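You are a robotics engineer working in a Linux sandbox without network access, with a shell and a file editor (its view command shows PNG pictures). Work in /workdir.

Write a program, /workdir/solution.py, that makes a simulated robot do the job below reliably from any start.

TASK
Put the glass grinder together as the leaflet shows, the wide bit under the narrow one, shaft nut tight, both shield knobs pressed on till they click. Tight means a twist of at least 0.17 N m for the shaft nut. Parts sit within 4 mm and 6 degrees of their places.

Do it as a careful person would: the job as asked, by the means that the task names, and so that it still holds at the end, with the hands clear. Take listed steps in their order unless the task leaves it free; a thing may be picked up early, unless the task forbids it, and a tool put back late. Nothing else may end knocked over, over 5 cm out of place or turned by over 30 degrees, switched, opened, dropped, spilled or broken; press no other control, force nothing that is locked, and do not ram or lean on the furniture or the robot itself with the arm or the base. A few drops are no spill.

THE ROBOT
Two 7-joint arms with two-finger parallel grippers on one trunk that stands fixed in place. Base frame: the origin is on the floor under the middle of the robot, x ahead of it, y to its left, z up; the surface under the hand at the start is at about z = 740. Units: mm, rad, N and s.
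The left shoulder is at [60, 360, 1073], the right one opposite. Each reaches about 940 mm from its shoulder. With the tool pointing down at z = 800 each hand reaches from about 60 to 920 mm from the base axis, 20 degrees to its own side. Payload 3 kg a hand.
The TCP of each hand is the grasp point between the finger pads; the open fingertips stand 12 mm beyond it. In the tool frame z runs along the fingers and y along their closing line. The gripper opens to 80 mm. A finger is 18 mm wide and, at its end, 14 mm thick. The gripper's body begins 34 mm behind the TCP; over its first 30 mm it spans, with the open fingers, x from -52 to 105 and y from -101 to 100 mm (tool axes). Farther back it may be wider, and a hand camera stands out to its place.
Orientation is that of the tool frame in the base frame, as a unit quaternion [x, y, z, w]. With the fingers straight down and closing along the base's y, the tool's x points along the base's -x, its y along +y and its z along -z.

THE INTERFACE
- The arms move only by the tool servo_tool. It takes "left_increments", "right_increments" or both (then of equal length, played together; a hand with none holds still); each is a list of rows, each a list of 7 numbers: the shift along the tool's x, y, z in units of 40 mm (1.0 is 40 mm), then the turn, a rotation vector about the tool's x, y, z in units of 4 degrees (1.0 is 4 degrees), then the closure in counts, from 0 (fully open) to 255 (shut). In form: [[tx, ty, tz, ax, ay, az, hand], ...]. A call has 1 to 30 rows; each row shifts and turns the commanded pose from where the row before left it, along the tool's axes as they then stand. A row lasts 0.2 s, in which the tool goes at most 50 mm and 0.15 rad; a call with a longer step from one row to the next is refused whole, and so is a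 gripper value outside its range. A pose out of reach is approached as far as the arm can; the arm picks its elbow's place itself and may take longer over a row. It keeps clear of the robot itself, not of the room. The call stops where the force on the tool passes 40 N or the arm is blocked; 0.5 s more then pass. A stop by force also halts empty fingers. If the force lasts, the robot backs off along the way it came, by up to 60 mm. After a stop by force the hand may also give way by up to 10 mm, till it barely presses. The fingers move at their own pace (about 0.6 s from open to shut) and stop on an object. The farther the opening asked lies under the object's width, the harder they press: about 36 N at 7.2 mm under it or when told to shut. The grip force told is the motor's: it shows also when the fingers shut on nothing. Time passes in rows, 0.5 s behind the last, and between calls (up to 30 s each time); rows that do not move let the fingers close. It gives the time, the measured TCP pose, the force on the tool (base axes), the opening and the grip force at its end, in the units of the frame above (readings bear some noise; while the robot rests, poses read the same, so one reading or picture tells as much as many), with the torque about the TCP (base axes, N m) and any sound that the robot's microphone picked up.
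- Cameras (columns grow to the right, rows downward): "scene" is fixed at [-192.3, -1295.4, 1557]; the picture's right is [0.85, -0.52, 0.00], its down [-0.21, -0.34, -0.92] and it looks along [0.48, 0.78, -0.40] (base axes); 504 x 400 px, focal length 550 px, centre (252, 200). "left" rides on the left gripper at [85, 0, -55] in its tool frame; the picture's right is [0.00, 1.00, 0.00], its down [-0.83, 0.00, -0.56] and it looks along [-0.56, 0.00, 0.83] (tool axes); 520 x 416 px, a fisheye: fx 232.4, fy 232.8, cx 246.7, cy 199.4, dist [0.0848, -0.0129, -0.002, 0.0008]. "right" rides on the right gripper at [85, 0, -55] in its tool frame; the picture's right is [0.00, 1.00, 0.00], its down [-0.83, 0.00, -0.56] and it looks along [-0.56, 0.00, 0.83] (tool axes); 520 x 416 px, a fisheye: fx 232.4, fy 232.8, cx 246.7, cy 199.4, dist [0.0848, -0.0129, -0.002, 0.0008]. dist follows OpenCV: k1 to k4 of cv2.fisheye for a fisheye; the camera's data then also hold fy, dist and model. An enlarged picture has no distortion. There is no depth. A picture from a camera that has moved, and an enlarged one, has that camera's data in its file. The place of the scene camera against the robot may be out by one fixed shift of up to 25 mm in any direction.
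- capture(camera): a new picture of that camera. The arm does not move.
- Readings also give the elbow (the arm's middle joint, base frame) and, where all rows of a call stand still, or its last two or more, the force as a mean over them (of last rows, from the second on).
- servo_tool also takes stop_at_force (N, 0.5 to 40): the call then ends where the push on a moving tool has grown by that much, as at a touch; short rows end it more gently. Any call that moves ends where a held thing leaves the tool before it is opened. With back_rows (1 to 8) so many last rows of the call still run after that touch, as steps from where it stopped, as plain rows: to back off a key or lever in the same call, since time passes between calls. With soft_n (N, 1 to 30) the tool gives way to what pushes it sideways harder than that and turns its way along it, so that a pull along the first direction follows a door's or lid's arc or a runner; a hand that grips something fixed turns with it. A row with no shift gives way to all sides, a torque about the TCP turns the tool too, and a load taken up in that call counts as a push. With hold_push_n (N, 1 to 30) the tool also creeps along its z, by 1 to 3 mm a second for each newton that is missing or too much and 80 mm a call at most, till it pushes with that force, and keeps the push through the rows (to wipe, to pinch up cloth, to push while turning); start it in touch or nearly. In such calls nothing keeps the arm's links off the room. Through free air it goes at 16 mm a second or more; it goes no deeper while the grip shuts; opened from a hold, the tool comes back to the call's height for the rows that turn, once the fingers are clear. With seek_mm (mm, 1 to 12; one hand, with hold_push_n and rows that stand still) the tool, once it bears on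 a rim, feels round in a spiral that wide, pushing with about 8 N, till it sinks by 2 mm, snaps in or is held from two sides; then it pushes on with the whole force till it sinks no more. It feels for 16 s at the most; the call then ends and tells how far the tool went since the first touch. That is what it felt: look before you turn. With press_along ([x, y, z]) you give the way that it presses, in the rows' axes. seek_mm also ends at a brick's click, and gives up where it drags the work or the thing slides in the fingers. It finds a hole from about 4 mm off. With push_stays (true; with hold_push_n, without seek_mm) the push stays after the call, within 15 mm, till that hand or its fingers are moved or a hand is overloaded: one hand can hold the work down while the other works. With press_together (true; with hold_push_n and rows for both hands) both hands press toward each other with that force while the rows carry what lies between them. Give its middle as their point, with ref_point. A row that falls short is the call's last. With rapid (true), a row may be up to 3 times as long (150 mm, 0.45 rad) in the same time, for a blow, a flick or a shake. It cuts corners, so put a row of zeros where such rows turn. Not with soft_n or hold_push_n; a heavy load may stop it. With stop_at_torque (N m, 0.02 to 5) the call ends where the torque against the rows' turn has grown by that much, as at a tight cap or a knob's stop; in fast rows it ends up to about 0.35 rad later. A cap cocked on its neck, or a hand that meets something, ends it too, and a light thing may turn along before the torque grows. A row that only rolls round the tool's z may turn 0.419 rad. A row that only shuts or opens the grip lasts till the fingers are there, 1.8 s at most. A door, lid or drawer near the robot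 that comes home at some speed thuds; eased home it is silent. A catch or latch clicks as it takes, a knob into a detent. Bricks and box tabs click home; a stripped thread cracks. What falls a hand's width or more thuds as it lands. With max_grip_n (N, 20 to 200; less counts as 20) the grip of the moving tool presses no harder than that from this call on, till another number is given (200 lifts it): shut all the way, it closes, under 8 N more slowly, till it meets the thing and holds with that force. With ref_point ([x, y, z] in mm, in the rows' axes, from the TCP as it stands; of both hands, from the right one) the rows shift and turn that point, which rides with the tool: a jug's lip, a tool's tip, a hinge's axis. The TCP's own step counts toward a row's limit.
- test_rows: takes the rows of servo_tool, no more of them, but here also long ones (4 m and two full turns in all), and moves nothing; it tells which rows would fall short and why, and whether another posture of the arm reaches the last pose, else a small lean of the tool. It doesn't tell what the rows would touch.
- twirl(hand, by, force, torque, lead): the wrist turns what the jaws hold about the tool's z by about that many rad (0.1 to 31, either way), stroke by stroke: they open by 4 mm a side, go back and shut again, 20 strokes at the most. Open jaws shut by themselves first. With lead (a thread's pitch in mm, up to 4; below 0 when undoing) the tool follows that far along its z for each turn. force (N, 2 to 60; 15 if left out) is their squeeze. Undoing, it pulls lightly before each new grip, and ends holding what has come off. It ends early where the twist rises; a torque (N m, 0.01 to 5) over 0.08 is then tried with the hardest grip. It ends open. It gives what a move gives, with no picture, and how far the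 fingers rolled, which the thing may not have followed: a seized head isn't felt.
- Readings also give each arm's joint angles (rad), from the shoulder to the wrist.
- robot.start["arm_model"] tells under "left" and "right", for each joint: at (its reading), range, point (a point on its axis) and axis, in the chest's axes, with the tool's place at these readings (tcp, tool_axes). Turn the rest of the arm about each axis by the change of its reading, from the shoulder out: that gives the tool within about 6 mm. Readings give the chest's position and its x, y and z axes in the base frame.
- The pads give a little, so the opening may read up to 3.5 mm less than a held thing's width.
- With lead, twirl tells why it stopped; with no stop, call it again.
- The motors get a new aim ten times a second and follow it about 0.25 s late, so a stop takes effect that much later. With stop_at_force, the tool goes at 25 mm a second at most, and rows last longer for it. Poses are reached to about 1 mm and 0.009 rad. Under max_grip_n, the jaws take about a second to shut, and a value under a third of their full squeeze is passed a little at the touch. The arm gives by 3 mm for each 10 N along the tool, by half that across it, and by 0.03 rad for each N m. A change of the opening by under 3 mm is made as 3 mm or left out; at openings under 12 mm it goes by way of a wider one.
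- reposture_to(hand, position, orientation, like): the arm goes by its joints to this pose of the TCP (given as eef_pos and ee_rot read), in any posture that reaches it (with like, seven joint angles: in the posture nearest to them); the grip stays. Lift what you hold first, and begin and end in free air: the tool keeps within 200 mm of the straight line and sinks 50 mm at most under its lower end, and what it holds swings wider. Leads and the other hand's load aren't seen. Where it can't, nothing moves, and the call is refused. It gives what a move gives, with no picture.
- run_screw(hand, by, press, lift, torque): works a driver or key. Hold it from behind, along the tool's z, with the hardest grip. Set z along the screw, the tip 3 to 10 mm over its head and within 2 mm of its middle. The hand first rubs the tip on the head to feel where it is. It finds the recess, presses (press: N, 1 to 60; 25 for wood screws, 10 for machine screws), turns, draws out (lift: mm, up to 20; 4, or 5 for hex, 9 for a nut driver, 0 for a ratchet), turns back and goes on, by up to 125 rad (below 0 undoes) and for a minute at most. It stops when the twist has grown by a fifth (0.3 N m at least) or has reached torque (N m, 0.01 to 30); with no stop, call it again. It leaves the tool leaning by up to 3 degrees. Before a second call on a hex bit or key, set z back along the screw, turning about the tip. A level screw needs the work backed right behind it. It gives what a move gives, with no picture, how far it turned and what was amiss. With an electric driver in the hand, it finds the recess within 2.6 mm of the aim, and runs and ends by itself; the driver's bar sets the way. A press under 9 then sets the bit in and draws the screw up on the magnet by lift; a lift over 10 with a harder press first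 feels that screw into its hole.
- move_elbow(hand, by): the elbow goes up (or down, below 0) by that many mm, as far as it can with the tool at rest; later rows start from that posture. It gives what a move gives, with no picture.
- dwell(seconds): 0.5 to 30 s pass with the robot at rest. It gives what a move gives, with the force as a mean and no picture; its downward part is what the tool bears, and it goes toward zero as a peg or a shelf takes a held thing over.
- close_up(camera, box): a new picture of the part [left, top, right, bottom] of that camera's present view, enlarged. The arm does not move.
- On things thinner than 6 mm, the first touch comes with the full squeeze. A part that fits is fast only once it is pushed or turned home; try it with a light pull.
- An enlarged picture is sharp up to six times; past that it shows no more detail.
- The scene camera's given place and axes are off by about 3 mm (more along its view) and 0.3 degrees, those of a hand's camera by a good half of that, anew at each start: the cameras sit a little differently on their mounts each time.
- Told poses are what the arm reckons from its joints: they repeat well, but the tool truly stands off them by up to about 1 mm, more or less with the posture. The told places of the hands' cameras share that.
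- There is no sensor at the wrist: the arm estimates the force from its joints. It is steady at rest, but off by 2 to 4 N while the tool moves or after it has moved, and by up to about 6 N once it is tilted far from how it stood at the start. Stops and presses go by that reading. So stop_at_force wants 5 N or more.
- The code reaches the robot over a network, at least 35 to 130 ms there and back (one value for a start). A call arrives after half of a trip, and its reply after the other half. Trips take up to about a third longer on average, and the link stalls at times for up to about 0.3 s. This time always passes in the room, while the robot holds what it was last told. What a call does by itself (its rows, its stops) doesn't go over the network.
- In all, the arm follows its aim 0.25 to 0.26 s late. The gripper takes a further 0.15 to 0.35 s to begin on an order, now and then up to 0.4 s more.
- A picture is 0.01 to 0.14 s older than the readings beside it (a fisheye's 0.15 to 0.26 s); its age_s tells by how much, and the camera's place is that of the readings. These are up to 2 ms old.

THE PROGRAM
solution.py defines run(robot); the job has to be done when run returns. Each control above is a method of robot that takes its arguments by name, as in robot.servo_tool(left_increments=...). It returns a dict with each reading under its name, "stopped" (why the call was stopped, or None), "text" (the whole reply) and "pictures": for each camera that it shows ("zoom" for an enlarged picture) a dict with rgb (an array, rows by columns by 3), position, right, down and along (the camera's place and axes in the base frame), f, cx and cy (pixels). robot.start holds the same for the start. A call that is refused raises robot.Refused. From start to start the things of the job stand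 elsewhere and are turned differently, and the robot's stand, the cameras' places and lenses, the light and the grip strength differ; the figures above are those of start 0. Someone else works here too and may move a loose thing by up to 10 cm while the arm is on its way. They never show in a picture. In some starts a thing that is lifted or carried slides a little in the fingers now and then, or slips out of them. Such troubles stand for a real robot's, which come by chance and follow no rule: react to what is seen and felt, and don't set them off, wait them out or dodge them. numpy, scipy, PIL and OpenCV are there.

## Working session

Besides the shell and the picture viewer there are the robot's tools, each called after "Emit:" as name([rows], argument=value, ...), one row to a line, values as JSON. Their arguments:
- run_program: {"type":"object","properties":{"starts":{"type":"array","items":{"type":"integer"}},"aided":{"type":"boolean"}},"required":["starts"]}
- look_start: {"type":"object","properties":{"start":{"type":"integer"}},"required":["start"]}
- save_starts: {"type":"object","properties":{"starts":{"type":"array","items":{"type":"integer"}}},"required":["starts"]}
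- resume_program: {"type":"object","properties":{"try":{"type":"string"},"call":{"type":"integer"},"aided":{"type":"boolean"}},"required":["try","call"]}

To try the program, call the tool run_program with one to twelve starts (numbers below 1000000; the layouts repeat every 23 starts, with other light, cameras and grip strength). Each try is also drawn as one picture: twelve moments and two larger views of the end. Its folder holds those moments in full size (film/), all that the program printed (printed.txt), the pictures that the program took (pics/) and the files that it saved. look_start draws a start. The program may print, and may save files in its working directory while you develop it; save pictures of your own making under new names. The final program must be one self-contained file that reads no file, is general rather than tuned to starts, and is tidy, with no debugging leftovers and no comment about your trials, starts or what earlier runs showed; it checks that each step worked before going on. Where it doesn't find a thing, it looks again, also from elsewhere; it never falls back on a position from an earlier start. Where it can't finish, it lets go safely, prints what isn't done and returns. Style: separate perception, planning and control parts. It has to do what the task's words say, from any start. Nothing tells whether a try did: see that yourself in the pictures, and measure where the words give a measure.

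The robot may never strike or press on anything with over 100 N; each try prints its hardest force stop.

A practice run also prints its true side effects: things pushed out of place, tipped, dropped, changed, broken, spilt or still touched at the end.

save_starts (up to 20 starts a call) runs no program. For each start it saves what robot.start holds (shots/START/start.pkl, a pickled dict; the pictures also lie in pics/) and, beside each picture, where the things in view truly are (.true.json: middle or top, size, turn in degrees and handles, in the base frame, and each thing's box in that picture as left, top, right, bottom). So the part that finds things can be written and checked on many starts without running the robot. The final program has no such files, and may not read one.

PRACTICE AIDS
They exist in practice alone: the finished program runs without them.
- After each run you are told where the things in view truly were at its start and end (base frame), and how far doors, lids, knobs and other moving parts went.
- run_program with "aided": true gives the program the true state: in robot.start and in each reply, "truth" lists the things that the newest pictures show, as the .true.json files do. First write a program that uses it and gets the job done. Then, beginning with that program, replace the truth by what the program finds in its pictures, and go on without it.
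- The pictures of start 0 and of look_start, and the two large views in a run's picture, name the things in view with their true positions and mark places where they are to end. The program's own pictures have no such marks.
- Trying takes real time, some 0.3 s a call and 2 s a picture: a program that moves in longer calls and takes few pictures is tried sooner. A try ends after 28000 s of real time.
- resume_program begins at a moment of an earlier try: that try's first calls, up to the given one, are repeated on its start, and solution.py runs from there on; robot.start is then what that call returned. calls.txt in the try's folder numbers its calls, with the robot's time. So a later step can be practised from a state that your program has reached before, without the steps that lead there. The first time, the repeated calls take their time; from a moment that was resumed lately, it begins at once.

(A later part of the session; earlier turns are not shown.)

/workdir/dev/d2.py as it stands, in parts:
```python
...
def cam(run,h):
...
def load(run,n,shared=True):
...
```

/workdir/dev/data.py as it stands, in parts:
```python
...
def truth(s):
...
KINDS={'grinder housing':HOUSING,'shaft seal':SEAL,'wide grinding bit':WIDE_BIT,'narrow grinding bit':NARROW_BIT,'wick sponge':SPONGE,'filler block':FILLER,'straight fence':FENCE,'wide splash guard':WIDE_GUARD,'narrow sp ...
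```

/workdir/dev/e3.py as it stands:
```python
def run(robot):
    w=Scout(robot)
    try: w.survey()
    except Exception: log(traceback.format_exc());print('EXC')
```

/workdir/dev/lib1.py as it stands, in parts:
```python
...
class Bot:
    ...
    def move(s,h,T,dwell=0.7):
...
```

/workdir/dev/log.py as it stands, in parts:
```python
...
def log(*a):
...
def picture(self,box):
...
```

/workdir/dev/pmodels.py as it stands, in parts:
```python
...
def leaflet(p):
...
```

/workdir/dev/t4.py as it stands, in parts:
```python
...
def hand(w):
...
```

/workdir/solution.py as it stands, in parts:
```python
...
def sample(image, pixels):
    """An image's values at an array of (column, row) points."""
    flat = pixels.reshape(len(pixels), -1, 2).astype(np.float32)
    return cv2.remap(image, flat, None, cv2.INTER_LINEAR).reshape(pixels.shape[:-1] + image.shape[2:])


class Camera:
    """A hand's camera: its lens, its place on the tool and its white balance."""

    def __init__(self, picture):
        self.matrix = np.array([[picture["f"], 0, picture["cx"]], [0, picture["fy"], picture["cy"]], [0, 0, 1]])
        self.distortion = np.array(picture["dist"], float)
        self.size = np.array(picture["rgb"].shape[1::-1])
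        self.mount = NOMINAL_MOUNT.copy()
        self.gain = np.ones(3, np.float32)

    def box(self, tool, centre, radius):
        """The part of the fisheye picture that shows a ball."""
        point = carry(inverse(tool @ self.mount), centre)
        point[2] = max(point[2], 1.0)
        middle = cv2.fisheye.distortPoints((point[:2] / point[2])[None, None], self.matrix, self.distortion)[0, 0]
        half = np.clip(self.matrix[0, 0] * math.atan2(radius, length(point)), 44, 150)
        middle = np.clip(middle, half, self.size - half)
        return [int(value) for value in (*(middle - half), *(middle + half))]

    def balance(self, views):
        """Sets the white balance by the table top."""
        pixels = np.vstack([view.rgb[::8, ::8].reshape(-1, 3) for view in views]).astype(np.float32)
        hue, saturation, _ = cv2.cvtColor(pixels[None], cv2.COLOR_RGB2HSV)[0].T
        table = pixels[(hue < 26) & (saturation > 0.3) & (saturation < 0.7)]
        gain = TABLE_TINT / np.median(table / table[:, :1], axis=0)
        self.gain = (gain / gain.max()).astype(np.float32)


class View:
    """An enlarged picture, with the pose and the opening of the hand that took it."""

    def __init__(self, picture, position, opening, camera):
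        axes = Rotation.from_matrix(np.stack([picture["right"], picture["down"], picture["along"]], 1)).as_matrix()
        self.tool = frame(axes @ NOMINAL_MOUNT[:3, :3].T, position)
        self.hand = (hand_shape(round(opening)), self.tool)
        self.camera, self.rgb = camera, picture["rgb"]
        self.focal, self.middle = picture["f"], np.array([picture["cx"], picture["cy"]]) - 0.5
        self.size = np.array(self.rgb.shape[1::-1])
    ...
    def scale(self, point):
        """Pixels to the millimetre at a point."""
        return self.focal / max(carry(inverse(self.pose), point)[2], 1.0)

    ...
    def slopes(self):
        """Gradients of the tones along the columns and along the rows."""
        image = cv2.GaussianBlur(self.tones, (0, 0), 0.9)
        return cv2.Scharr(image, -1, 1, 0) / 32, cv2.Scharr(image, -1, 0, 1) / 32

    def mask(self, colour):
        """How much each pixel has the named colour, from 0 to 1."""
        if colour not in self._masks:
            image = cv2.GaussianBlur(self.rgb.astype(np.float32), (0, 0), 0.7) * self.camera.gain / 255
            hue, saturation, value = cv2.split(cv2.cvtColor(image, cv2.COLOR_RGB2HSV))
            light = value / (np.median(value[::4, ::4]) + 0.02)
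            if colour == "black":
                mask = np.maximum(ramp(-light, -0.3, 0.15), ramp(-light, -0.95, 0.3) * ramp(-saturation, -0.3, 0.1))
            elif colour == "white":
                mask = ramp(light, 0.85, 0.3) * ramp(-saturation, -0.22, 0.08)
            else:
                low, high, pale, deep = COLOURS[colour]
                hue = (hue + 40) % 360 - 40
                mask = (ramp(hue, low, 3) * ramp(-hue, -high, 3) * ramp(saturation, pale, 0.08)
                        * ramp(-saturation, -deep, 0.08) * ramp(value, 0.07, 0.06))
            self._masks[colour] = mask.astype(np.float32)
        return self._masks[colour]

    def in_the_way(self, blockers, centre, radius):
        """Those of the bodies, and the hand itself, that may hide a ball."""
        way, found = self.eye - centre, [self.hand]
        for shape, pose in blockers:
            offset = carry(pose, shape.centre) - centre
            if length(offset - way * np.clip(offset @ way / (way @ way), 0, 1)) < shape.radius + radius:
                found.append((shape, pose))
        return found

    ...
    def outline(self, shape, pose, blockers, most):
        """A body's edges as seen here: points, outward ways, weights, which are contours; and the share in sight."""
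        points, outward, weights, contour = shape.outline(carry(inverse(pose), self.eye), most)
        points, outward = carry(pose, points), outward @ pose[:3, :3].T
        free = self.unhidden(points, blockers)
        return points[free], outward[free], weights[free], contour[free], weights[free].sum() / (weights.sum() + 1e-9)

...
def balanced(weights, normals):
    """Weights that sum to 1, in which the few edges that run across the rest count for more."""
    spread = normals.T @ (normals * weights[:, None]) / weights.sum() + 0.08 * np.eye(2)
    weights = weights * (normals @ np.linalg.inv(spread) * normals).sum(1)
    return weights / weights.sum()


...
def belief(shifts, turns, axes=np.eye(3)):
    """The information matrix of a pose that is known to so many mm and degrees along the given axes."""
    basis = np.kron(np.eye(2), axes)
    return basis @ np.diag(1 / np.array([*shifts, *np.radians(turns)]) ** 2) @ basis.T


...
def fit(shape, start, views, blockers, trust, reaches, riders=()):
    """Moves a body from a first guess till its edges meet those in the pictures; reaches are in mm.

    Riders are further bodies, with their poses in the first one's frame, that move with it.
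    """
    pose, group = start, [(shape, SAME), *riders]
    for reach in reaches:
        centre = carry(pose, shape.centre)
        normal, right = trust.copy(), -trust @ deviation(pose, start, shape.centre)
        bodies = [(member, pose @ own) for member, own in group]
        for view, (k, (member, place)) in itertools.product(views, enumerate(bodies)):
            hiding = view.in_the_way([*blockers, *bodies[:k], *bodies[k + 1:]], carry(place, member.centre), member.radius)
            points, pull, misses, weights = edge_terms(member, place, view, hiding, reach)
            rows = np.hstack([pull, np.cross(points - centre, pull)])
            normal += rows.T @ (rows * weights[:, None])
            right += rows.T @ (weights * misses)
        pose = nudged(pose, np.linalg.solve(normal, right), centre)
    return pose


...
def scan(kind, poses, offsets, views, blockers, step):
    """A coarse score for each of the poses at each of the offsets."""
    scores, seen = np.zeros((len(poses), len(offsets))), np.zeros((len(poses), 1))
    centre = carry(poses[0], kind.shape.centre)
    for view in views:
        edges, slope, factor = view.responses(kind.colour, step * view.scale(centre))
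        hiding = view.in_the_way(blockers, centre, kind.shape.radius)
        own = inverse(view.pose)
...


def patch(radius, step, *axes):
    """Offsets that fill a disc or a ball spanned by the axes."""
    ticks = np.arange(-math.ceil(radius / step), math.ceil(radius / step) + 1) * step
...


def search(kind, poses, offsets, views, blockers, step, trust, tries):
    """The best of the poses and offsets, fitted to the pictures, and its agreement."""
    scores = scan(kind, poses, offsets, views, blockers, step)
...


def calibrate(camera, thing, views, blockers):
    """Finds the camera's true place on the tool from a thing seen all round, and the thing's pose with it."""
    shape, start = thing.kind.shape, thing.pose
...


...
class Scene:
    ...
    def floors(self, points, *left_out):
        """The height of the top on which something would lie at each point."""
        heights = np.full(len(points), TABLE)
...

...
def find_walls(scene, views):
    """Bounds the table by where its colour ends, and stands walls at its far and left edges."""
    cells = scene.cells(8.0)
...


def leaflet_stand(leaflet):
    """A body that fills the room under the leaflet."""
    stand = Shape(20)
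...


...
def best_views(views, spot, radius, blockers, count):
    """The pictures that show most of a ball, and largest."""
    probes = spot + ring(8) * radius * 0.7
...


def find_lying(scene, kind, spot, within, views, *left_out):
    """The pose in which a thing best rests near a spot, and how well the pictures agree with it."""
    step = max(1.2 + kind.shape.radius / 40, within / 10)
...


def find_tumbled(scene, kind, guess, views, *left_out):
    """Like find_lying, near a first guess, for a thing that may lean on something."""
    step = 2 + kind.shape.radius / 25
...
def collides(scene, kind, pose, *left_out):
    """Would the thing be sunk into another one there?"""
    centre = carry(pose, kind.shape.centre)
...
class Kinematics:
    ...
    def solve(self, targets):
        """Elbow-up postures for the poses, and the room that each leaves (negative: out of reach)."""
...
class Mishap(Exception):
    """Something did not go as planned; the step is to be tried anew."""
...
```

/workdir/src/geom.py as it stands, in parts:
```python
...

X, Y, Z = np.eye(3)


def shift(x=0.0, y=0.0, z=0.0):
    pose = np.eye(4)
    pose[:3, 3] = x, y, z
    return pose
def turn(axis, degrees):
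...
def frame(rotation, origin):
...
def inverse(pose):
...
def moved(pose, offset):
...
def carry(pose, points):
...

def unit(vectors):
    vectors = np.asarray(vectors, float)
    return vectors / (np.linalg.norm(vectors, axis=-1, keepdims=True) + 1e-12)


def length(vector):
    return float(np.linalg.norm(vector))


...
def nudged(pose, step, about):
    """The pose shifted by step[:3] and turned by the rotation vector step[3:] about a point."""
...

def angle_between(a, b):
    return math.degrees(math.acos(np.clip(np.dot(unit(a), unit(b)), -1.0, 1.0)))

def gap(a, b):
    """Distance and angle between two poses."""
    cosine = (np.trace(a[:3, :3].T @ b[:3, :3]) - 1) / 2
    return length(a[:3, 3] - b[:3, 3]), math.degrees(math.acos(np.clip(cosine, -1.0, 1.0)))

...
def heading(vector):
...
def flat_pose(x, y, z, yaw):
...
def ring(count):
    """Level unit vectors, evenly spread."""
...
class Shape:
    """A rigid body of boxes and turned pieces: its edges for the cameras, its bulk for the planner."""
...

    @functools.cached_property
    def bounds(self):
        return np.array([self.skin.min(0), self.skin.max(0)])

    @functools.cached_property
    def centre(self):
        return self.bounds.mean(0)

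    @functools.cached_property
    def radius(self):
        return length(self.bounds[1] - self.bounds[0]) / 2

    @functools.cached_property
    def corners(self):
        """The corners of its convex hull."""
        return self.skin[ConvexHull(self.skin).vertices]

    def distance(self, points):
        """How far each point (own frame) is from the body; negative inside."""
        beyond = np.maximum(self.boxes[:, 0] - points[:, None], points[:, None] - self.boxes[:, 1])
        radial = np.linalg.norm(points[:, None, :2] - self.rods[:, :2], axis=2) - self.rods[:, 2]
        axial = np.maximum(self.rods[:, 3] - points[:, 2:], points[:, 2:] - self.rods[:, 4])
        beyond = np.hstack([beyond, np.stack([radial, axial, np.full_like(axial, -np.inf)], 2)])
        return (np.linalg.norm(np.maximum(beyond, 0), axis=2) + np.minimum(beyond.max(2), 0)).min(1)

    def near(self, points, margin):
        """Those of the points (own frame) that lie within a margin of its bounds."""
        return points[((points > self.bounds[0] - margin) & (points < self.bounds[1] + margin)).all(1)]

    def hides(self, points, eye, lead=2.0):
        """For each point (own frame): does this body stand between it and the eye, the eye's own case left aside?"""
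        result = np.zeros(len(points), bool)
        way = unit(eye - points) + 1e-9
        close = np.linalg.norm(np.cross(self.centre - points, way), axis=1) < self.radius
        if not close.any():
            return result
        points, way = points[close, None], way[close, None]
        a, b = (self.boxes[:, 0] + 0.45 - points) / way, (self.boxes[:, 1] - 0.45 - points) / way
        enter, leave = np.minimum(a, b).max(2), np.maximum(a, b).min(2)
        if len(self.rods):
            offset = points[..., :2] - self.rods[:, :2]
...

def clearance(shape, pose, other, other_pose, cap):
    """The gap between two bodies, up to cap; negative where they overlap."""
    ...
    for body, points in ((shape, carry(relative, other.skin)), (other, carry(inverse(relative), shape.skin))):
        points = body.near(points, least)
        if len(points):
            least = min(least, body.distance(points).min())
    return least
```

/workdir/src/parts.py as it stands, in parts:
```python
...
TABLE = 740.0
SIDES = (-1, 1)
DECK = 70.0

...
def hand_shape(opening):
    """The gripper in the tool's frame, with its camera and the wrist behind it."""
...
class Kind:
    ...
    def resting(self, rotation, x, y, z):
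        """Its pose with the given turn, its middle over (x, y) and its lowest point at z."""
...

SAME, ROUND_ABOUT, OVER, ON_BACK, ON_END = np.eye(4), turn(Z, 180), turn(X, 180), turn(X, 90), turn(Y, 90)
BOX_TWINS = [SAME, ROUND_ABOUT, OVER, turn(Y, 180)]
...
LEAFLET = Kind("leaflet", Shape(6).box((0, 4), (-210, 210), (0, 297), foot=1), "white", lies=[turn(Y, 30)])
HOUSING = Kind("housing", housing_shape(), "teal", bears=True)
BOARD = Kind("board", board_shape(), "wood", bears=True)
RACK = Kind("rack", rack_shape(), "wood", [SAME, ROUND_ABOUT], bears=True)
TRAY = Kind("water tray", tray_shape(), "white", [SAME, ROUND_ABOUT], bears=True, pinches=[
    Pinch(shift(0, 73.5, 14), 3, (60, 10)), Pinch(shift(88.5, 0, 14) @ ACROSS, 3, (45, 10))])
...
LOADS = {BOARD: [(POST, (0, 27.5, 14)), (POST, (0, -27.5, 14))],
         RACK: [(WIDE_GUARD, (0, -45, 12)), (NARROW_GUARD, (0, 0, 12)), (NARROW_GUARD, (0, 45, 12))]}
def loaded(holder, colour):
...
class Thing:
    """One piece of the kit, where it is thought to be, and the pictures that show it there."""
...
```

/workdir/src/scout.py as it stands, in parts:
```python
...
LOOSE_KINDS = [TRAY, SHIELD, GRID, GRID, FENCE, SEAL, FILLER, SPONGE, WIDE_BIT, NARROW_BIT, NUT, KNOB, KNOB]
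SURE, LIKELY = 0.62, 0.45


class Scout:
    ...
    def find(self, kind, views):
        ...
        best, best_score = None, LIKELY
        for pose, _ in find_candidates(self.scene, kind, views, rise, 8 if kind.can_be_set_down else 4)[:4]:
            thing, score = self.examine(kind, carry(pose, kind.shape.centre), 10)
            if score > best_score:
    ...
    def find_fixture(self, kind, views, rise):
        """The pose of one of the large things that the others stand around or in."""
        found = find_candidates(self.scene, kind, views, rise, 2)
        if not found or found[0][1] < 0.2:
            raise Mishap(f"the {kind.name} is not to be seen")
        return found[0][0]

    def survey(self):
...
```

```bash
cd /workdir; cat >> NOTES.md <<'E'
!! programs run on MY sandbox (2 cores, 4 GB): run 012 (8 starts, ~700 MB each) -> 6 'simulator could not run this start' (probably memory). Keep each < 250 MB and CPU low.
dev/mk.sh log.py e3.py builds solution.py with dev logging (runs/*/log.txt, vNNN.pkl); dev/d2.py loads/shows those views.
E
cat > src/vision.py <<'E'
from parts import *

# ======================================================================
# PERCEPTION: pictures, and fitting known shapes to them
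# ======================================================================

NOMINAL_MOUNT = shift(85, 0, -55) @ turn(Y, -34.25) @ turn(Z, 90)
TABLE_TINT = np.array([1.0, 0.685, 0.54])
# Ranges of hue (degrees) and saturation after white balance.
COLOURS = {"table": (13, 25, 0.29, 0.64), "red": (-20, 11.5, 0.6, 2), "orange": (11.5, 27, 0.63, 2),
           "yellow": (29, 65, 0.65, 2), "brass": (22, 58, 0.64, 2), "wood": (24.5, 48, 0.36, 0.8),
           "blue": (202, 255, 0.3, 2), "teal": (140, 202, 0.25, 2), "grey": (-99, 400, -1, 0.28)}
LEVELS = np.arange(256, dtype=np.float32)
PLAY_DOWN_SHADE = np.eye(3) - 0.4 / 3


def ramp(values, middle, width):
    return np.clip((values - middle) / width + 0.5, 0, 1)


def sample(image, pixels):
    """An image's values at an array of (column, row) points."""
    flat = pixels.reshape(len(pixels), -1, 2).astype(np.float32)
    return cv2.remap(image, flat, None, cv2.INTER_LINEAR).reshape(pixels.shape[:-1] + image.shape[2:])


def tones(rgb):
    """A picture in log channels, with brightness played down against colour."""
    return cv2.transform(cv2.LUT(rgb, np.log(LEVELS + 20)), PLAY_DOWN_SHADE)


def gradients(image):
    return cv2.Scharr(image, -1, 1, 0, scale=1 / 32), cv2.Scharr(image, -1, 0, 1, scale=1 / 32)


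class Camera:
    """A hand's camera: its lens, its place on the tool and its white balance."""

    def __init__(self, picture):
        self.matrix = np.array([[picture["f"], 0, picture["cx"]], [0, picture["fy"], picture["cy"]], [0, 0, 1]])
        self.distortion = np.array(picture["dist"], float)
        self.size = np.array(picture["rgb"].shape[1::-1])
        self.mount = NOMINAL_MOUNT.copy()
        self.gain = np.ones(3)

    def box(self, tool, centre, radius):
        """The part of the fisheye picture that shows a ball."""
        point = carry(inverse(tool @ self.mount), centre)
        point[2] = max(point[2], 1.0)
        middle = cv2.fisheye.distortPoints((point[:2] / point[2])[None, None], self.matrix, self.distortion)[0, 0]
        half = np.clip(self.matrix[0, 0] * math.atan2(radius, length(point)), 54, 150)
        middle = np.clip(middle, half, self.size - half)
        return [int(value) for value in (*(middle - half), *(middle + half))]

    def balance(self, views):
        """Sets the white balance by the table top."""
        pixels = np.vstack([view.rgb[::8, ::8].reshape(-1, 3) for view in views]).astype(np.float32)
        hue, saturation, _ = cv2.cvtColor(pixels[None], cv2.COLOR_RGB2HSV)[0].T
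        table = pixels[(hue < 26) & (saturation > 0.3) & (saturation < 0.7)]
        gain = TABLE_TINT / np.median(table / table[:, :1], axis=0)
        self.gain = gain / gain.max()


class View:
    """An enlarged picture, with the pose and the opening of the hand that took it."""

    def __init__(self, picture, position, opening, camera):
        axes = Rotation.from_matrix(np.stack([picture["right"], picture["down"], picture["along"]], 1)).as_matrix()
        self.tool = frame(axes @ NOMINAL_MOUNT[:3, :3].T, position)
        self.hand = (hand_shape(round(opening)), self.tool)
        self.camera, self.rgb = camera, np.ascontiguousarray(picture["rgb"], np.uint8)
        self.focal, self.middle = picture["f"], np.array([picture["cx"], picture["cy"]]) - 0.5
        self.size = np.array(self.rgb.shape[1::-1])

    @property
    def pose(self):
        return self.tool @ self.camera.mount

    @property
    def eye(self):
        return self.pose[:3, 3]

    def project(self, points):
        local = carry(inverse(self.pose), points)
        return local[..., :2] / np.maximum(local[..., 2:], 1.0) * self.focal + self.middle

    def shows(self, pixels, border=4):
        return (np.minimum(pixels, self.size - 1 - pixels) > border).all(-1)

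    def scale(self, point):
        """Pixels to the millimetre at a point."""
        return self.focal / max(carry(inverse(self.pose), point)[2], 1.0)

    @functools.lru_cache(5)
    def slopes(self):
        """Gradients of the tones along the columns and along the rows."""
        return gradients(cv2.GaussianBlur(tones(self.rgb), (0, 0), 0.9))

    @functools.lru_cache(5)
    def mask(self, colour):
        """How much each pixel has the named colour, from 0 to 1."""
        image = cv2.transform(cv2.GaussianBlur(self.rgb, (0, 0), 0.7), np.diag(self.camera.gain))
        hue, saturation, value = cv2.split(cv2.cvtColor(image, cv2.COLOR_RGB2HSV_FULL))
        hues, depths = (LEVELS * 360 / 256 + 40) % 360 - 40, LEVELS / 255
        lights = LEVELS / float(np.median(value[::8, ::8]) + 5)
        if colour == "black":
            dim = cv2.LUT(value, ramp(-lights, -0.95, 0.3)) * cv2.LUT(saturation, ramp(-depths, -0.3, 0.1))
            return np.maximum(cv2.LUT(value, ramp(-lights, -0.3, 0.15)), dim)
        if colour == "white":
            return cv2.LUT(value, ramp(lights, 0.85, 0.3)) * cv2.LUT(saturation, ramp(-depths, -0.22, 0.08))
        low, high, pale, deep = COLOURS[colour]
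        return (cv2.LUT(hue, ramp(hues, low, 3) * ramp(-hues, -high, 3)) * cv2.LUT(value, ramp(depths, 0.07, 0.06))
                * cv2.LUT(saturation, ramp(depths, pale, 0.08) * ramp(-depths, -deep, 0.08)))

    def uncovered(self, pieces):
        """A mask of the pixels that show neither the fingers nor any of some convex pieces, given by their corners."""
        mask = np.ones(self.rgb.shape[:2], np.float32)
        pieces = np.vstack([carry(self.tool, self.hand[0].pieces[:6]), *pieces])
        ahead = (carry(inverse(self.pose), pieces)[..., 2] > 10).all(1)
        for corners in np.clip(self.project(pieces[ahead]), -4000, 4000).round().astype(np.int32):
            cv2.fillConvexPoly(mask, cv2.convexHull(corners), 0.0)
        return mask

    def in_the_way(self, blockers, centre, radius):
        """Those of the bodies, and the hand itself, that may hide a ball."""
        way, found = self.eye - centre, [self.hand]
        for shape, pose in blockers:
            offset = carry(pose, shape.centre) - centre
            if length(offset - way * min(max(offset @ way / (way @ way), 0), 1)) < shape.radius + radius:
                found.append((shape, pose))
        return found

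    def unhidden(self, points, blockers):
        free, eye = self.shows(self.project(points)), self.eye
        for shape, pose in blockers:
            own = inverse(pose)
            free[free] = ~shape.hides(carry(own, points[free]), carry(own, eye), 1.0)
        return free

    def outline(self, shape, pose, blockers, most):
        """A body's edges as seen here: points, outward ways, weights, which are contours; and the share in sight."""
        points, outward, weights, contour = shape.outline(carry(inverse(pose), self.eye), most)
        points, outward = carry(pose, points), outward @ pose[:3, :3].T
        free = self.unhidden(points, blockers)
        return points[free], outward[free], weights[free], contour[free], weights[free].sum() / (weights.sum() + 1e-9)

    def normals(self, points, outward):
        """Where edges lie in the picture, their outward normals there, and how these shift as the edges move."""
        pose = self.pose
        local, out = (points - pose[:3, 3]) @ pose[:3, :3], outward @ pose[:3, :3]
        normals = unit(out[:, :2])
        flat = local[:, :2] / local[:, 2:]
        pull = np.column_stack([normals, -(normals * flat).sum(1)]) * self.focal / local[:, 2:]
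        return flat * self.focal + self.middle, normals, pull @ pose[:3, :3].T

    def nearest_edges(self, pixels, normals, reach):
        """For each pixel: how far along its normal the likeliest edge lies, and how much that edge stands out."""
        side = 5
        steps = np.arange(-reach - side, reach + side + 1, dtype=np.float32)
        normals, pixels = normals.astype(np.float32), pixels.astype(np.float32)
        probes = pixels[:, None] + steps[:, None] * normals[:, None]
        aside = (normals[:, ::-1] * np.float32([-2, 2]))[:, None]
        columns, rows = (sample(slope, probes - aside) + sample(slope, probes) + sample(slope, probes + aside)
                         for slope in self.slopes())
        cosine, sine = normals[:, None, :1] / 3, normals[:, None, 1:] / 3
        across, along = (np.sqrt(np.einsum("ijk,ijk->ij", slope, slope))
                         for slope in (columns * cosine + rows * sine, rows * cosine - columns * sine))
        inner = across[:, side:-side]
        strength = inner - np.minimum(across[:, :-2 * side], across[:, 2 * side:])
        peaks = ((inner >= across[:, side - 1:-side - 1]) & (inner > across[:, side + 1:1 - side])
                 & (inner > 2 * along[:, side:-side]) & (strength > 0.008))
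        merit = np.sqrt(peaks * strength) * np.exp(-0.5 * (steps[side:-side] / (0.6 * reach)) ** 2)
        index, best = np.arange(len(pixels)), merit.argmax(1)
        before, peak, after = (across[index, best + side + k] for k in (-1, 0, 1))
        offsets = steps[best + side] + np.clip(0.5 * (before - after) / (before - 2 * peak + after - 1e-9), -0.5, 0.5)
        return offsets, (strength * peaks)[index, best]

    def responses(self, colour, centre, radius, step):
        """Maps around a ball for a search in steps: edges in 8 ways, the colour's slope, their corner and scale."""
        scale, middle = self.scale(centre), self.project(centre)
        half = 1.5 * radius * scale + 10
        left, top = np.clip(middle - half, 0, self.size - 24).astype(int)
        right, bottom = np.clip(middle + half, (left + 24, top + 24), self.size).astype(int)
        factor = min(1.0, 1.5 / (step * scale))
        image, mask = (cv2.resize(whole, None, fx=factor, fy=factor, interpolation=cv2.INTER_AREA) for whole in
                       (tones(self.rgb[top:bottom, left:right]), self.mask(colour)[top:bottom, left:right]))
        columns, rows = gradients(cv2.GaussianBlur(image, (0, 0), 0.7))
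        xx, xy, yy = (np.einsum("ijk,ijk->ij", a, b) for a, b in ((columns, columns), (columns, rows), (rows, rows)))
        energy = [np.sqrt(abs(xx + yy + (xx - yy) * math.cos(k * math.pi / 4) + 2 * xy * math.sin(k * math.pi / 4)) / 2)
                  for k in range(8)]
        edges = [np.maximum(energy[k] - 1.5 * energy[(k + 4) % 8], 0) for k in range(8)]
        blur = max(0.6, 0.6 * step * scale * factor)
        edges = np.array([cv2.GaussianBlur(edge / (edge + 0.045), (0, 0), blur) for edge in edges])
        return edges, gradients(cv2.GaussianBlur(mask, (0, 0), 1.3 * blur) * 3.3 * blur), (left, top), factor


def balanced(weights, normals):
    """Weights that sum to 1, in which the few edges that run across the rest count for more."""
    spread = normals.T @ (normals * weights[:, None]) / weights.sum() + 0.08 * np.eye(2)
    weights = weights * (normals @ np.linalg.inv(spread) * normals).sum(1)
    return weights / weights.sum()


class Tracing:
    """A body's edges as one picture should show them, kept in the body's frame while its pose is fitted."""

    def __init__(self, shape, pose, view, blockers):
        self.view, self.radius = view, shape.radius
        hiding = view.in_the_way(blockers, carry(pose, shape.centre), shape.radius)
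        points, outward, self.weights, self.contour, self.share = view.outline(shape, pose, hiding, 150 + 2 * shape.radius)
        self.points, self.outward = carry(inverse(pose), points), outward @ pose[:3, :3]
        self.scale = view.scale(carry(pose, shape.centre))

    def __bool__(self):
        return len(self.points) >= 4

    def terms(self, pose, reach):
        """What the picture says about a pose: edge points, their shift per mm, their misses (mm) and weights."""
        points = carry(pose, self.points)
        pixels, normals, pull = self.view.normals(points, self.outward @ pose[:3, :3].T)
        span = max(2, round(reach * self.scale))
        offsets, strength = self.view.nearest_edges(pixels, normals, span)
        # The samples of one picture share their errors, so together they count for a few only.
        worth = min(1.0, (8 + self.radius / 4) / self.weights.sum()) / (0.1 + 0.25 / self.scale) ** 2
        weights = worth * self.weights * strength / (strength + 0.025) / (1 + (offsets / (0.35 * span)) ** 2)
        return points, pull / self.scale, offsets / self.scale, weights


def belief(shifts, turns, axes=np.eye(3)):
    """The information matrix of a pose that is known to so many mm and degrees along the given axes."""
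    basis = np.kron(np.eye(2), axes)
    return basis @ np.diag(1 / np.array([*shifts, *np.radians(turns)]) ** 2) @ basis.T


FREE = belief((15, 15, 15), (20, 20, 20))
LEVEL = belief((15, 15, 0.7), (0.1, 0.1, 20))


def deviation(pose, reference, centre):
    turned = cv2.Rodrigues(pose[:3, :3] @ reference[:3, :3].T)[0][:, 0]
    return np.hstack([carry(pose, centre) - carry(reference, centre), turned])


def fit(shape, start, views, blockers, trust, reaches, riders=()):
    """Moves a body from a first guess till its edges meet those in the pictures; reaches are in mm.

    Riders are further bodies, with their poses in the first one's frame, that move with it.
    """
    pose, traced, group = start, None, [(shape, SAME), *riders]
    for reach in reaches:
        if traced is None or gap(pose, traced)[0] > 2.5 or gap(pose, traced)[1] > 1.5:
            traced, bodies = pose, [(member, pose @ own) for member, own in group]
            tracings = [(Tracing(*body, view, [*blockers, *bodies[:k], *bodies[k + 1:]]), group[k][1])
                        for view in views for k, body in enumerate(bodies)]
        centre = carry(pose, shape.centre)
        normal, right = trust.copy(), -trust @ deviation(pose, start, shape.centre)
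        for tracing, own in tracings:
            if tracing:
                points, pull, misses, weights = tracing.terms(pose @ own, reach)
                rows = np.hstack([pull, cross(points - centre, pull)])
                normal += rows.T @ (rows * weights[:, None])
                right += rows.T @ (weights * misses)
        pose = nudged(pose, np.linalg.solve(normal, right), centre)
    return pose


def agreement(kind, pose, views, blockers):
    """How well the pictures bear out a pose, from 0 to 1, by its edges and by its colour ending at them."""
    met, coloured, seen, rim = 0.0, 0.0, 0.0, 0.0
    for view in views:
        tracing = Tracing(kind.shape, pose, view, blockers)
        if not tracing:
            continue
        pixels, normals, _ = view.normals(carry(pose, tracing.points), tracing.outward @ pose[:3, :3].T)
        slack = 0.6 + 0.3 * tracing.scale
        offsets, strength = view.nearest_edges(pixels, normals, max(2, round(2 * slack)))
        weights = tracing.share * balanced(tracing.weights, normals)
        met += weights @ (ramp(strength, 0.018, 0.02) * np.exp(-0.5 * (offsets / slack) ** 2))
        inside, outside = (sample(view.mask(kind.colour), pixels + side * normals * (tracing.scale + 1)) for side in SIDES)
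        coloured += (weights * tracing.contour) @ (inside * (1 - 0.7 * outside))
        seen, rim = seen + tracing.share, rim + weights @ tracing.contour
    return met / max(seen, 0.35 * len(views)) * (0.3 + 0.7 * min(1.0, coloured / (rim + 1e-9) / kind.coloured))


def scan(kind, poses, offsets, views, blockers, step):
    """A coarse score for each of the poses at each of the offsets."""
    scores, seen = np.zeros((len(poses), len(offsets))), np.zeros((len(poses), 1))
    centre, reach = carry(poses[0], kind.shape.centre), np.linalg.norm(offsets, axis=1).max()
    for view in views:
        edges, slopes, corner, factor = view.responses(kind.colour, centre, kind.shape.radius + reach, step)
        height, width = edges.shape[1:]
        hiding = view.in_the_way(blockers, centre, kind.shape.radius)
        own = inverse(view.pose)
        moves = (own[:3, :3] @ offsets.T).astype(np.float32)[:, :, None]
        focal, (left, top) = np.float32(view.focal * factor), np.float32((view.middle + 0.5 - corner) * factor)
        for k, pose in enumerate(poses):
            points, outward, weights, contour, share = view.outline(kind.shape, pose, hiding, 50 + kind.shape.radius / 2)
            if len(points) < 4:
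                continue
            normals = view.normals(points, outward)[1].astype(np.float32)
            ways = np.round(np.arctan2(normals[:, 1], normals[:, 0]) * 8 / math.pi).astype(np.int32) % 8
            x, y, z = carry(own, points).T.astype(np.float32)[:, None] + moves
            cell = (np.clip(y / z * focal + top, 0, height - 1).astype(np.int32) * width
                    + np.clip(x / z * focal + left, 0, width - 1).astype(np.int32))
            fall = np.clip(-slopes[0].take(cell) * normals[:, 0] - slopes[1].take(cell) * normals[:, 1], -0.3, 1.0)
            weights = balanced(weights, normals).astype(np.float32)
            scores[k] += share * (edges.take(cell + ways * height * width) @ weights + 0.7 * fall @ (weights * contour))
            seen[k] += share
    return scores / np.maximum(seen, 0.35 * len(views))


def patch(radius, step, *axes):
    """Offsets that fill a disc or a ball spanned by the axes."""
    ticks = np.arange(-math.ceil(radius / step), math.ceil(radius / step) + 1) * step
    grid = np.array(list(itertools.product(ticks, repeat=len(axes))))
    return grid[np.linalg.norm(grid, axis=1) <= radius + step / 2] @ np.array(axes)


def search(kind, poses, offsets, views, blockers, step, trust, tries):
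    """The best of the poses and offsets, fitted to the pictures, and its agreement."""
    scores = scan(kind, poses, offsets, views, blockers, step)
    tried, best = [], (0.0, poses[0])
    for flat_index in np.argsort(-scores, axis=None)[:200]:
        k, j = divmod(flat_index, len(offsets))
        guess = moved(poses[k], offsets[j])
        apart = [kind.gap(guess, other) for other in tried]
        if any(distance < 2.2 * step and math.radians(angle) * kind.shape.radius < 3 * step for distance, angle in apart):
            continue
        if len(tried) == tries or (tried and scores[k, j] < 0.7 * scores.max()):
            break
        tried.append(guess)
        pose = fit(kind.shape, guess, views, blockers, trust, np.geomspace(1.5 * step, 0.7, 6))
        best = max(best, (agreement(kind, pose, views, blockers), pose), key=lambda found: found[0])
    return best[1], best[0]


def calibrate(camera, thing, views, blockers):
    """Finds the camera's true place on the tool from a thing seen all round, and the thing's pose with it."""
    shape, start = thing.kind.shape, thing.pose
    trust = np.zeros((12, 12))
    trust[:6, :6], trust[6:, 6:] = belief((2, 2, 2), (0.25, 0.25, 0.25)), LEVEL
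    guesses = [start @ turn(Z, yaw) for yaw in (-1.2, 0, 1.2)]
    loose = belief((3, 3, 2), (0.4, 0.4, 1))
    seen = [search(thing.kind, guesses, patch(12, 1.2, X, Y), [view], blockers, 1.2, loose, 3)[0] for view in views]
    for reach in (1.2, 1.5, 1.2, 1.0, 0.8, 0.7):
        normal = trust.copy()
        right = -trust @ np.hstack([deviation(camera.mount, NOMINAL_MOUNT, 0 * Z),
                                    deviation(thing.pose, start, shape.centre)])
        for view, pose in zip(views, seen):
            tracing, axes = Tracing(shape, pose, view, blockers), view.tool[:3, :3]
            if tracing:
                points, pull, misses, weights = tracing.terms(pose, reach)
                rows = np.hstack([-pull @ axes, -cross(points - view.eye, pull) @ axes,
                                  pull, cross(points - thing.centre, pull)])
                normal += rows.T @ (rows * weights[:, None])
                right += rows.T @ (weights * (misses + rows[:, 6:] @ deviation(pose, thing.pose, shape.centre)))
        step = np.linalg.solve(normal, right)
        camera.mount = nudged(camera.mount, step[:6], camera.mount[:3, 3])
        thing.pose = nudged(thing.pose, step[6:], thing.centre)
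        seen = [thing.pose] * len(views)


@functools.lru_cache(None)
def lying_turns(kind, step):
    """The turns in which a thing can rest on a level top, so close that its rim moves by about two steps."""
    count = 4 * math.ceil(2 * math.pi * kind.shape.radius / (2 * step) / 4)
    turns = []
    for lie in kind.lies:
        kept = []
        for yaw in np.arange(count) * 360 / count:
            pose = turn(Z, yaw) @ lie
            if kept and kind.gap(pose, kept[0])[1] < 1.0:
                break
            kept.append(pose)
        turns += kept
    return turns
E
python3 - <<'E'
s=open('src/geom.py').read()
s=s.replace('''X, Y, Z = np.eye(3)
''','''X, Y, Z = np.eye(3)
SAME = np.eye(4)
SIDES = (-1, 1)
''')
s=s.replace('''    pose = np.eye(4)
''','''    pose = SAME.copy()
''')
s=s.replace('''def unit(vectors):
    vectors = np.asarray(vectors, float)
    return vectors / (np.linalg.norm(vectors, axis=-1, keepdims=True) + 1e-12)


def length(vector):
    return float(np.linalg.norm(vector))
''','''def dot(a, b):
    return np.einsum("...i,...i", a, b)


def cross(a, b):
    return a[..., [1, 2, 0]] * b[..., [2, 0, 1]] - a[..., [2, 0, 1]] * b[..., [1, 2, 0]]


def unit(vectors):
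    vectors = np.asarray(vectors, float)
    return vectors / (np.sqrt(dot(vectors, vectors))[..., None] + 1e-12)


def length(vector):
    return math.hypot(*vector)
''')
s=s.replace('''    return math.degrees(math.acos(np.clip(np.dot(unit(a), unit(b)), -1.0, 1.0)))''','''    return angle_of(np.dot(a, b) / (length(a) * length(b) + 1e-12))''')
s=s.replace('''def angle_between(''','''def angle_of(cosine):
    return math.degrees(math.acos(min(max(cosine, -1.0), 1.0)))


def angle_between(''')
s=s.replace('''    cosine = (np.trace(a[:3, :3].T @ b[:3, :3]) - 1) / 2
    return length(a[:3, 3] - b[:3, 3]), math.degrees(math.acos(np.clip(cosine, -1.0, 1.0)))''','''    return length(a[:3, 3] - b[:3, 3]), angle_of(((a[:3, :3] * b[:3, :3]).sum() - 1) / 2)''')
a=s.index('    def distance(self, points):');b=s.index('def clearance(')
s=s[:a]+'''    @functools.cached_property
    def cases(self):
        """The bounds of its boxes and of its rods."""
        radii = self.rods[:, 2:3]
        low, high = (np.hstack([self.rods[:, :2] + side * radii, self.rods[:, end, None]]) for side, end in ((-1, 3), (1, 4)))
        return np.vstack([self.boxes, np.stack([low, high], 1)])

    @functools.cached_property
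    def pieces(self):
        """The eight corners of each of these cases."""
        picks = np.array(list(itertools.product((0, 1), repeat=3)))
        return self.cases[:, picks, np.arange(3)]

    def distance(self, points, margin=np.inf):
        """How far each point (own frame) is from the body, up to a margin; negative inside."""
        near = ((self.cases[:, 0] < points.max(0) + margin) & (self.cases[:, 1] > points.min(0) - margin)).all(1)
        boxes, rods = self.boxes[near[:len(self.boxes)]], self.rods[near[len(self.boxes):]]
        x, y, z = points.T[:, None]
        gaps, least = [], np.full(len(points), margin)
        if len(boxes):
            low, high = boxes.transpose(1, 2, 0)[..., None]
            gaps.append([np.maximum(low[k] - values, values - high[k]) for k, values in enumerate((x, y, z))])
        if len(rods):
            u, v, radius, low, high = rods.T[..., None]
            gaps.append([np.sqrt((x - u) ** 2 + (y - v) ** 2) - radius, np.maximum(low - z, z - high)])
        for beyond in gaps:
            outside = np.sqrt(sum(np.maximum(each, 0) ** 2 for each in beyond))
            least = np.minimum(least, (outside + np.minimum(functools.reduce(np.maximum, beyond), 0)).min(0))
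        return least

    def near(self, points, margin):
        """Those of the points (own frame) that lie within a margin of its bounds."""
        inside = abs(points - self.centre) < self.bounds[1] - self.centre + margin
        return points[inside[:, 0] & inside[:, 1] & inside[:, 2]]

    def hides(self, points, eye, lead=2.0):
        """For each point (own frame): does this body stand between it and the eye, the eye's own case left aside?"""
        hidden = np.zeros(len(points), bool)
        if not len(points):
            return hidden
        near = ((self.cases[:, 0] < np.maximum(points.max(0), eye))
                & (self.cases[:, 1] > np.minimum(points.min(0), eye))).all(1)
        boxes, rods = self.boxes[near[:len(self.boxes)]], self.rods[near[len(self.boxes):]]
        rays = eye - points
        far = np.sqrt(dot(rays, rays))
        start, way = points.T[:, None], (rays.T / far + 1e-9)[:, None]
        if len(boxes):
            a, b = ((boxes[:, end].T[..., None] + inset - start) / way for end, inset in ((0, 0.45), (1, -0.45)))
            enter, leave = np.minimum(a, b).max(0), np.maximum(a, b).min(0)
            hidden |= (np.maximum(enter, lead) < np.minimum(leave, far - 28)).any(0)
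        if len(rods):
            u, v, radius, low, high = rods.T[..., None]
            x, y, slope = start[0] - u, start[1] - v, way[0] ** 2 + way[1] ** 2
            middle = -(x * way[0] + y * way[1]) / slope
            half = np.sqrt(np.maximum(middle ** 2 - (x * x + y * y - (radius - 0.3) ** 2) / slope, 0))
            a, b = (low - start[2]) / way[2], (high - start[2]) / way[2]
            enter, leave = np.maximum(middle - half, np.minimum(a, b)), np.minimum(middle + half, np.maximum(a, b))
            hidden |= (np.maximum(enter, lead) < np.minimum(leave, far - 28)).any(0)
        return hidden

    def outline(self, eye, most):
        """Edge samples in sight of the eye (own frame): points, outward ways, weights, which are contours."""
        edges = self.edges[::math.ceil(len(self.edges) / (2.5 * most)) | 1]
        look = unit(eye - edges[:, :3])
        first, second = dot(edges[:, 6:9], look), dot(edges[:, 9:12], look)
        facing = (edges[:, 13] != 0) | (np.maximum(first, second) > 0.05)
        edges, look, contour = edges[facing], look[facing], np.minimum(first, second)[facing] < 0.05
        point, tangent, ridge = edges[:, :3], edges[:, 3:6], unit(edges[:, 6:9] + edges[:, 9:12])
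        radius, side, weight = edges[:, 12:].T
        sideways = cross(tangent, look)
        slant = np.sqrt(dot(sideways, sideways)) + 1e-9
        sideways /= slant[:, None]
        outward = sideways * np.where(side != 0, side, np.where(dot(sideways, ridge) < 0, -1, 1))[:, None]
        sine = np.minimum(radius / (slant * length(eye - self.centre)), 1)[:, None]
        grazing = outward * np.sqrt(1 - sine ** 2) + cross(sideways, tangent) * sine
        point = point + radius[:, None] * np.where(contour[:, None], grazing, ridge)
        weight = weight * np.where(contour, 1.0, 0.6 / (1 + 2 * radius) ** 2) * np.minimum(3 * slant, 1)
        keep = np.flatnonzero(weight > 0.04)
        keep = keep[~self.hides(point[keep], eye)]
        return point[keep], outward[keep], weight[keep], contour[keep]


'''+s[b:]
s=s.replace('''            least = min(least, body.distance(points).min())''','''            least = body.distance(points, least).min()''')
s=s.replace('''        points = body.near(points, least)
''','''        points = body.near(points, max(least, 0.0))
''').replace('''            least = body.distance(points, least).min()''','''            least = min(least, body.distance(points, max(least, 0.0)).min())''')
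open('src/geom.py','w').write(s)
s=open('src/parts.py').read()
s=s.replace('SIDES = (-1, 1)\n','').replace('SAME, ROUND_ABOUT, OVER, ON_BACK, ON_END = np.eye(4), turn(Z, 180)','ROUND_ABOUT, OVER, ON_BACK, ON_END = turn(Z, 180)')
open('src/parts.py','w').write(s)
E
cat > src/survey.py <<'E'
from vision import *

# ======================================================================
# PERCEPTION: what stands where on the table
# ======================================================================

SURE, LIKELY = 0.6, 0.42
RESTING = belief((15, 15, 1.0), (0.4, 0.4, 20))


class Scene:
    """The things found so far, the fixed obstacles, and the part of the table top that things may stand on."""

    def __init__(self):
        self.things, self.fixtures = [], []
        self.low, self.high = np.array([240.0, -560.0]), np.array([1200.0, 1000.0])

    def add(self, kind, pose):
        self.things.append(Thing(kind, pose))
        return self.things[-1]

    def of_kind(self, kind):
        return [thing for thing in self.things if thing.kind is kind]

    def bodies(self, *left_out):
        return [thing.body for thing in self.things if thing not in left_out]

    def floors(self, points, *left_out):
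        """The height of the top on which something would lie at each point."""
        heights = np.full(len(points), TABLE)
        for thing in self.things:
            if thing.kind.bears and thing not in left_out:
                low, high = thing.kind.shape.boxes[0]
                x, y = (points[:, :2] - thing.pose[:2, 3]).dot(thing.pose[:2, :2]).T
                over = (x > low[0]) & (x < high[0]) & (y > low[1]) & (y < high[1])
                heights[over] = np.maximum(heights[over], carry(thing.pose, (0, 0, high[2]))[2])
        return heights

    def cells(self, step):
        ticks = [np.arange(low, high, step) for low, high in zip(self.low, self.high)]
        return np.stack([*np.meshgrid(*ticks, indexing="ij"), np.full([len(t) for t in ticks], TABLE)], -1)

    def pieces(self, floors):
        """The corners of the convex pieces of all things, but for the bases of some that serve as floors."""
        return [carry(thing.pose, thing.kind.shape.pieces[thing in floors:]) for thing in self.things]


def votes(points, colour, views, pieces):
    """For each of a sheet of points: the share of the pictures with a free sight of it that show the colour there."""
    coloured, seen = np.zeros((2, *points.shape[:2]), np.float32)
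    points = points.astype(np.float32)
    for view in views:
        free = view.uncovered(pieces)
        x, y, depth = cv2.split(cv2.transform(points, inverse(view.pose)[:3]))
        zoom = np.float32(view.focal) / np.maximum(depth, 1)
        columns, rows = x * zoom + np.float32(view.middle[0]), y * zoom + np.float32(view.middle[1])
        coloured += cv2.remap(view.mask(colour) * free, columns, rows, cv2.INTER_LINEAR)
        seen += cv2.remap(free, columns, rows, cv2.INTER_LINEAR)
    return coloured / (seen + 0.5)


def find_walls(scene, views):
    """Bounds the table by where its colour ends, and stands walls at its far and left edges."""
    cells = scene.cells(8.0)
    top = votes(cells, "table", views, []) > 0.4
    for axis in (0, 1):
        ticks = np.moveaxis(cells[..., axis], axis, 0)[:, 0][top.sum(1 - axis) >= 12]
        scene.high[axis] = ticks.max()
    far, left = scene.high
    for xs, ys, zs in (((far, far + 200), (-1500, left + 200), (0, 2500)), ((-500, far), (left, left + 200), (0, 2500)),
                       ((240, far), (-1500, left), (TABLE - 200, TABLE))):
        scene.fixtures.append((Shape(400).box(xs, ys, zs, weight=0), SAME))


def leaflet_stand(leaflet):
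    """A body that fills the room under the leaflet."""
    stand = Shape(20)
    for height in range(50, 251, 50):
        stand.box((0.58 * height + 6, 200), (-170, 170), (0, height), weight=0)
    return stand, flat_pose(*leaflet.pose[:2, 3], TABLE, heading(leaflet.pose[:3, 1]) - 90)


def likely_spots(scene, kind, views, rise, floors):
    """Where the colour of a thing gathers in about its size, rise above the table or a floor; the likeliest first."""
    size = min(kind.shape.radius / 3, np.sort(np.ptp(kind.shape.bounds, axis=0))[1] / 2)
    step = min(10.0, max(3.5, size / 3))
    cells = scene.cells(step)
    others = [thing for thing in scene.things if thing not in floors]
    cells[..., 2] = scene.floors(cells.reshape(-1, 3), *others).reshape(cells.shape[:2]) + rise
    shares = votes(cells, kind.colour, views, scene.pieces(floors))
    blobs = cv2.GaussianBlur(shares, (0, 0), size / step) - 0.7 * cv2.GaussianBlur(shares, (0, 0), 3 * size / step)
    reach = 2 * round(2 * size / step) + 1
    peaks = (blobs == cv2.dilate(blobs, np.ones((reach, reach)))) & (blobs > max(0.015, 0.15 * blobs.max()))
    return cells[peaks][np.argsort(-blobs[peaks])]


def best_views(views, spot, radius, blockers, count):
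    """The pictures that show most of a ball, and largest."""
    probes = spot + ring(8) * radius * 0.7
    views = sorted((view for view in views if view.shows(view.project(spot))), key=lambda view: -view.scale(spot))[:8]
    merits = [view.unhidden(probes, view.in_the_way(blockers, spot, radius)).mean() ** 2 * view.scale(spot) for view in views]
    return [views[k] for k in np.argsort(merits)[::-1][:count] if merits[k] > 0.2 * max(merits)]


def find_lying(scene, kind, spot, within, views, trust=RESTING):
    """The pose in which a thing best rests near a spot, and how well the pictures agree with it."""
    step = round(max(1.2 + kind.shape.radius / 35, within / 8), 1)
    floors = [TABLE]
    if kind.shape.radius < 80:
        floors = np.unique(scene.floors(spot + patch(within, within / 2, X, Y)).round())
    poses = [kind.resting(lie, *spot[:2], floor) for lie in lying_turns(kind, step) for floor in floors]
    return search(kind, poses, patch(within, step, X, Y), views, scene.bodies(), step, trust, 3)


def find_tumbled(scene, kind, guess, views):
    """Like find_lying, near a first guess, for a thing that may lean on something."""
    step = round(2 + kind.shape.radius / 25, 1)
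    swing = min(20.0, math.degrees(2 * step / kind.shape.radius))
    longest = np.argmax(np.ptp(kind.shape.bounds, axis=0))
    lies = sorted(lying_turns(kind, 1.3 * step), key=lambda lie: -abs(lie[:3, longest] @ guess[:3, longest]))
    tilts = [SAME] + [turn(axis, swing * k) for k in (1, 2) for axis in ring(5 * k)]
    centre = carry(guess, kind.shape.centre)
    poses = [shift(*centre) @ tilt @ lie @ shift(*-kind.shape.centre) for lie in lies[:16] for tilt in tilts]
    return search(kind, poses, patch(4 * step, step, X, Y, Z), views, scene.bodies(), step, FREE, 6)


def refit(kind, pose, views, blockers, trust):
    """A pose fitted anew from close by, and how well the pictures agree with it."""
    pose = fit(kind.shape, pose, views, blockers, trust, (2.5, 2.0, 1.5, 1.0, 0.8, 0.7))
    return pose, agreement(kind, pose, views, blockers)


def collides(scene, kind, pose):
    """Would the thing be sunk into another one there?"""
    centre = carry(pose, kind.shape.centre)
    return any(clearance(kind.shape, pose, *thing.body, 1.0) < -7 or length(centre - thing.centre) < 10
               for thing in scene.things)


def find_candidates(scene, kind, views, rise, floors=()):
    """Poses in which wide pictures may show a thing, with their agreement; the likeliest first."""
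    doubtful = []
    for spot in likely_spots(scene, kind, views, rise, floors)[:8 if kind.shape.radius < 30 else 3]:
        near = best_views(views, spot, kind.shape.radius, scene.bodies(), 3)
        if near:
            found = find_lying(scene, kind, spot, 6 + 0.4 * kind.shape.radius, near, belief((15, 15, 1.5), (2, 2, 20)))
            if collides(scene, kind, found[0]):
                continue
            if found[1] > LIKELY:
                yield found
            else:
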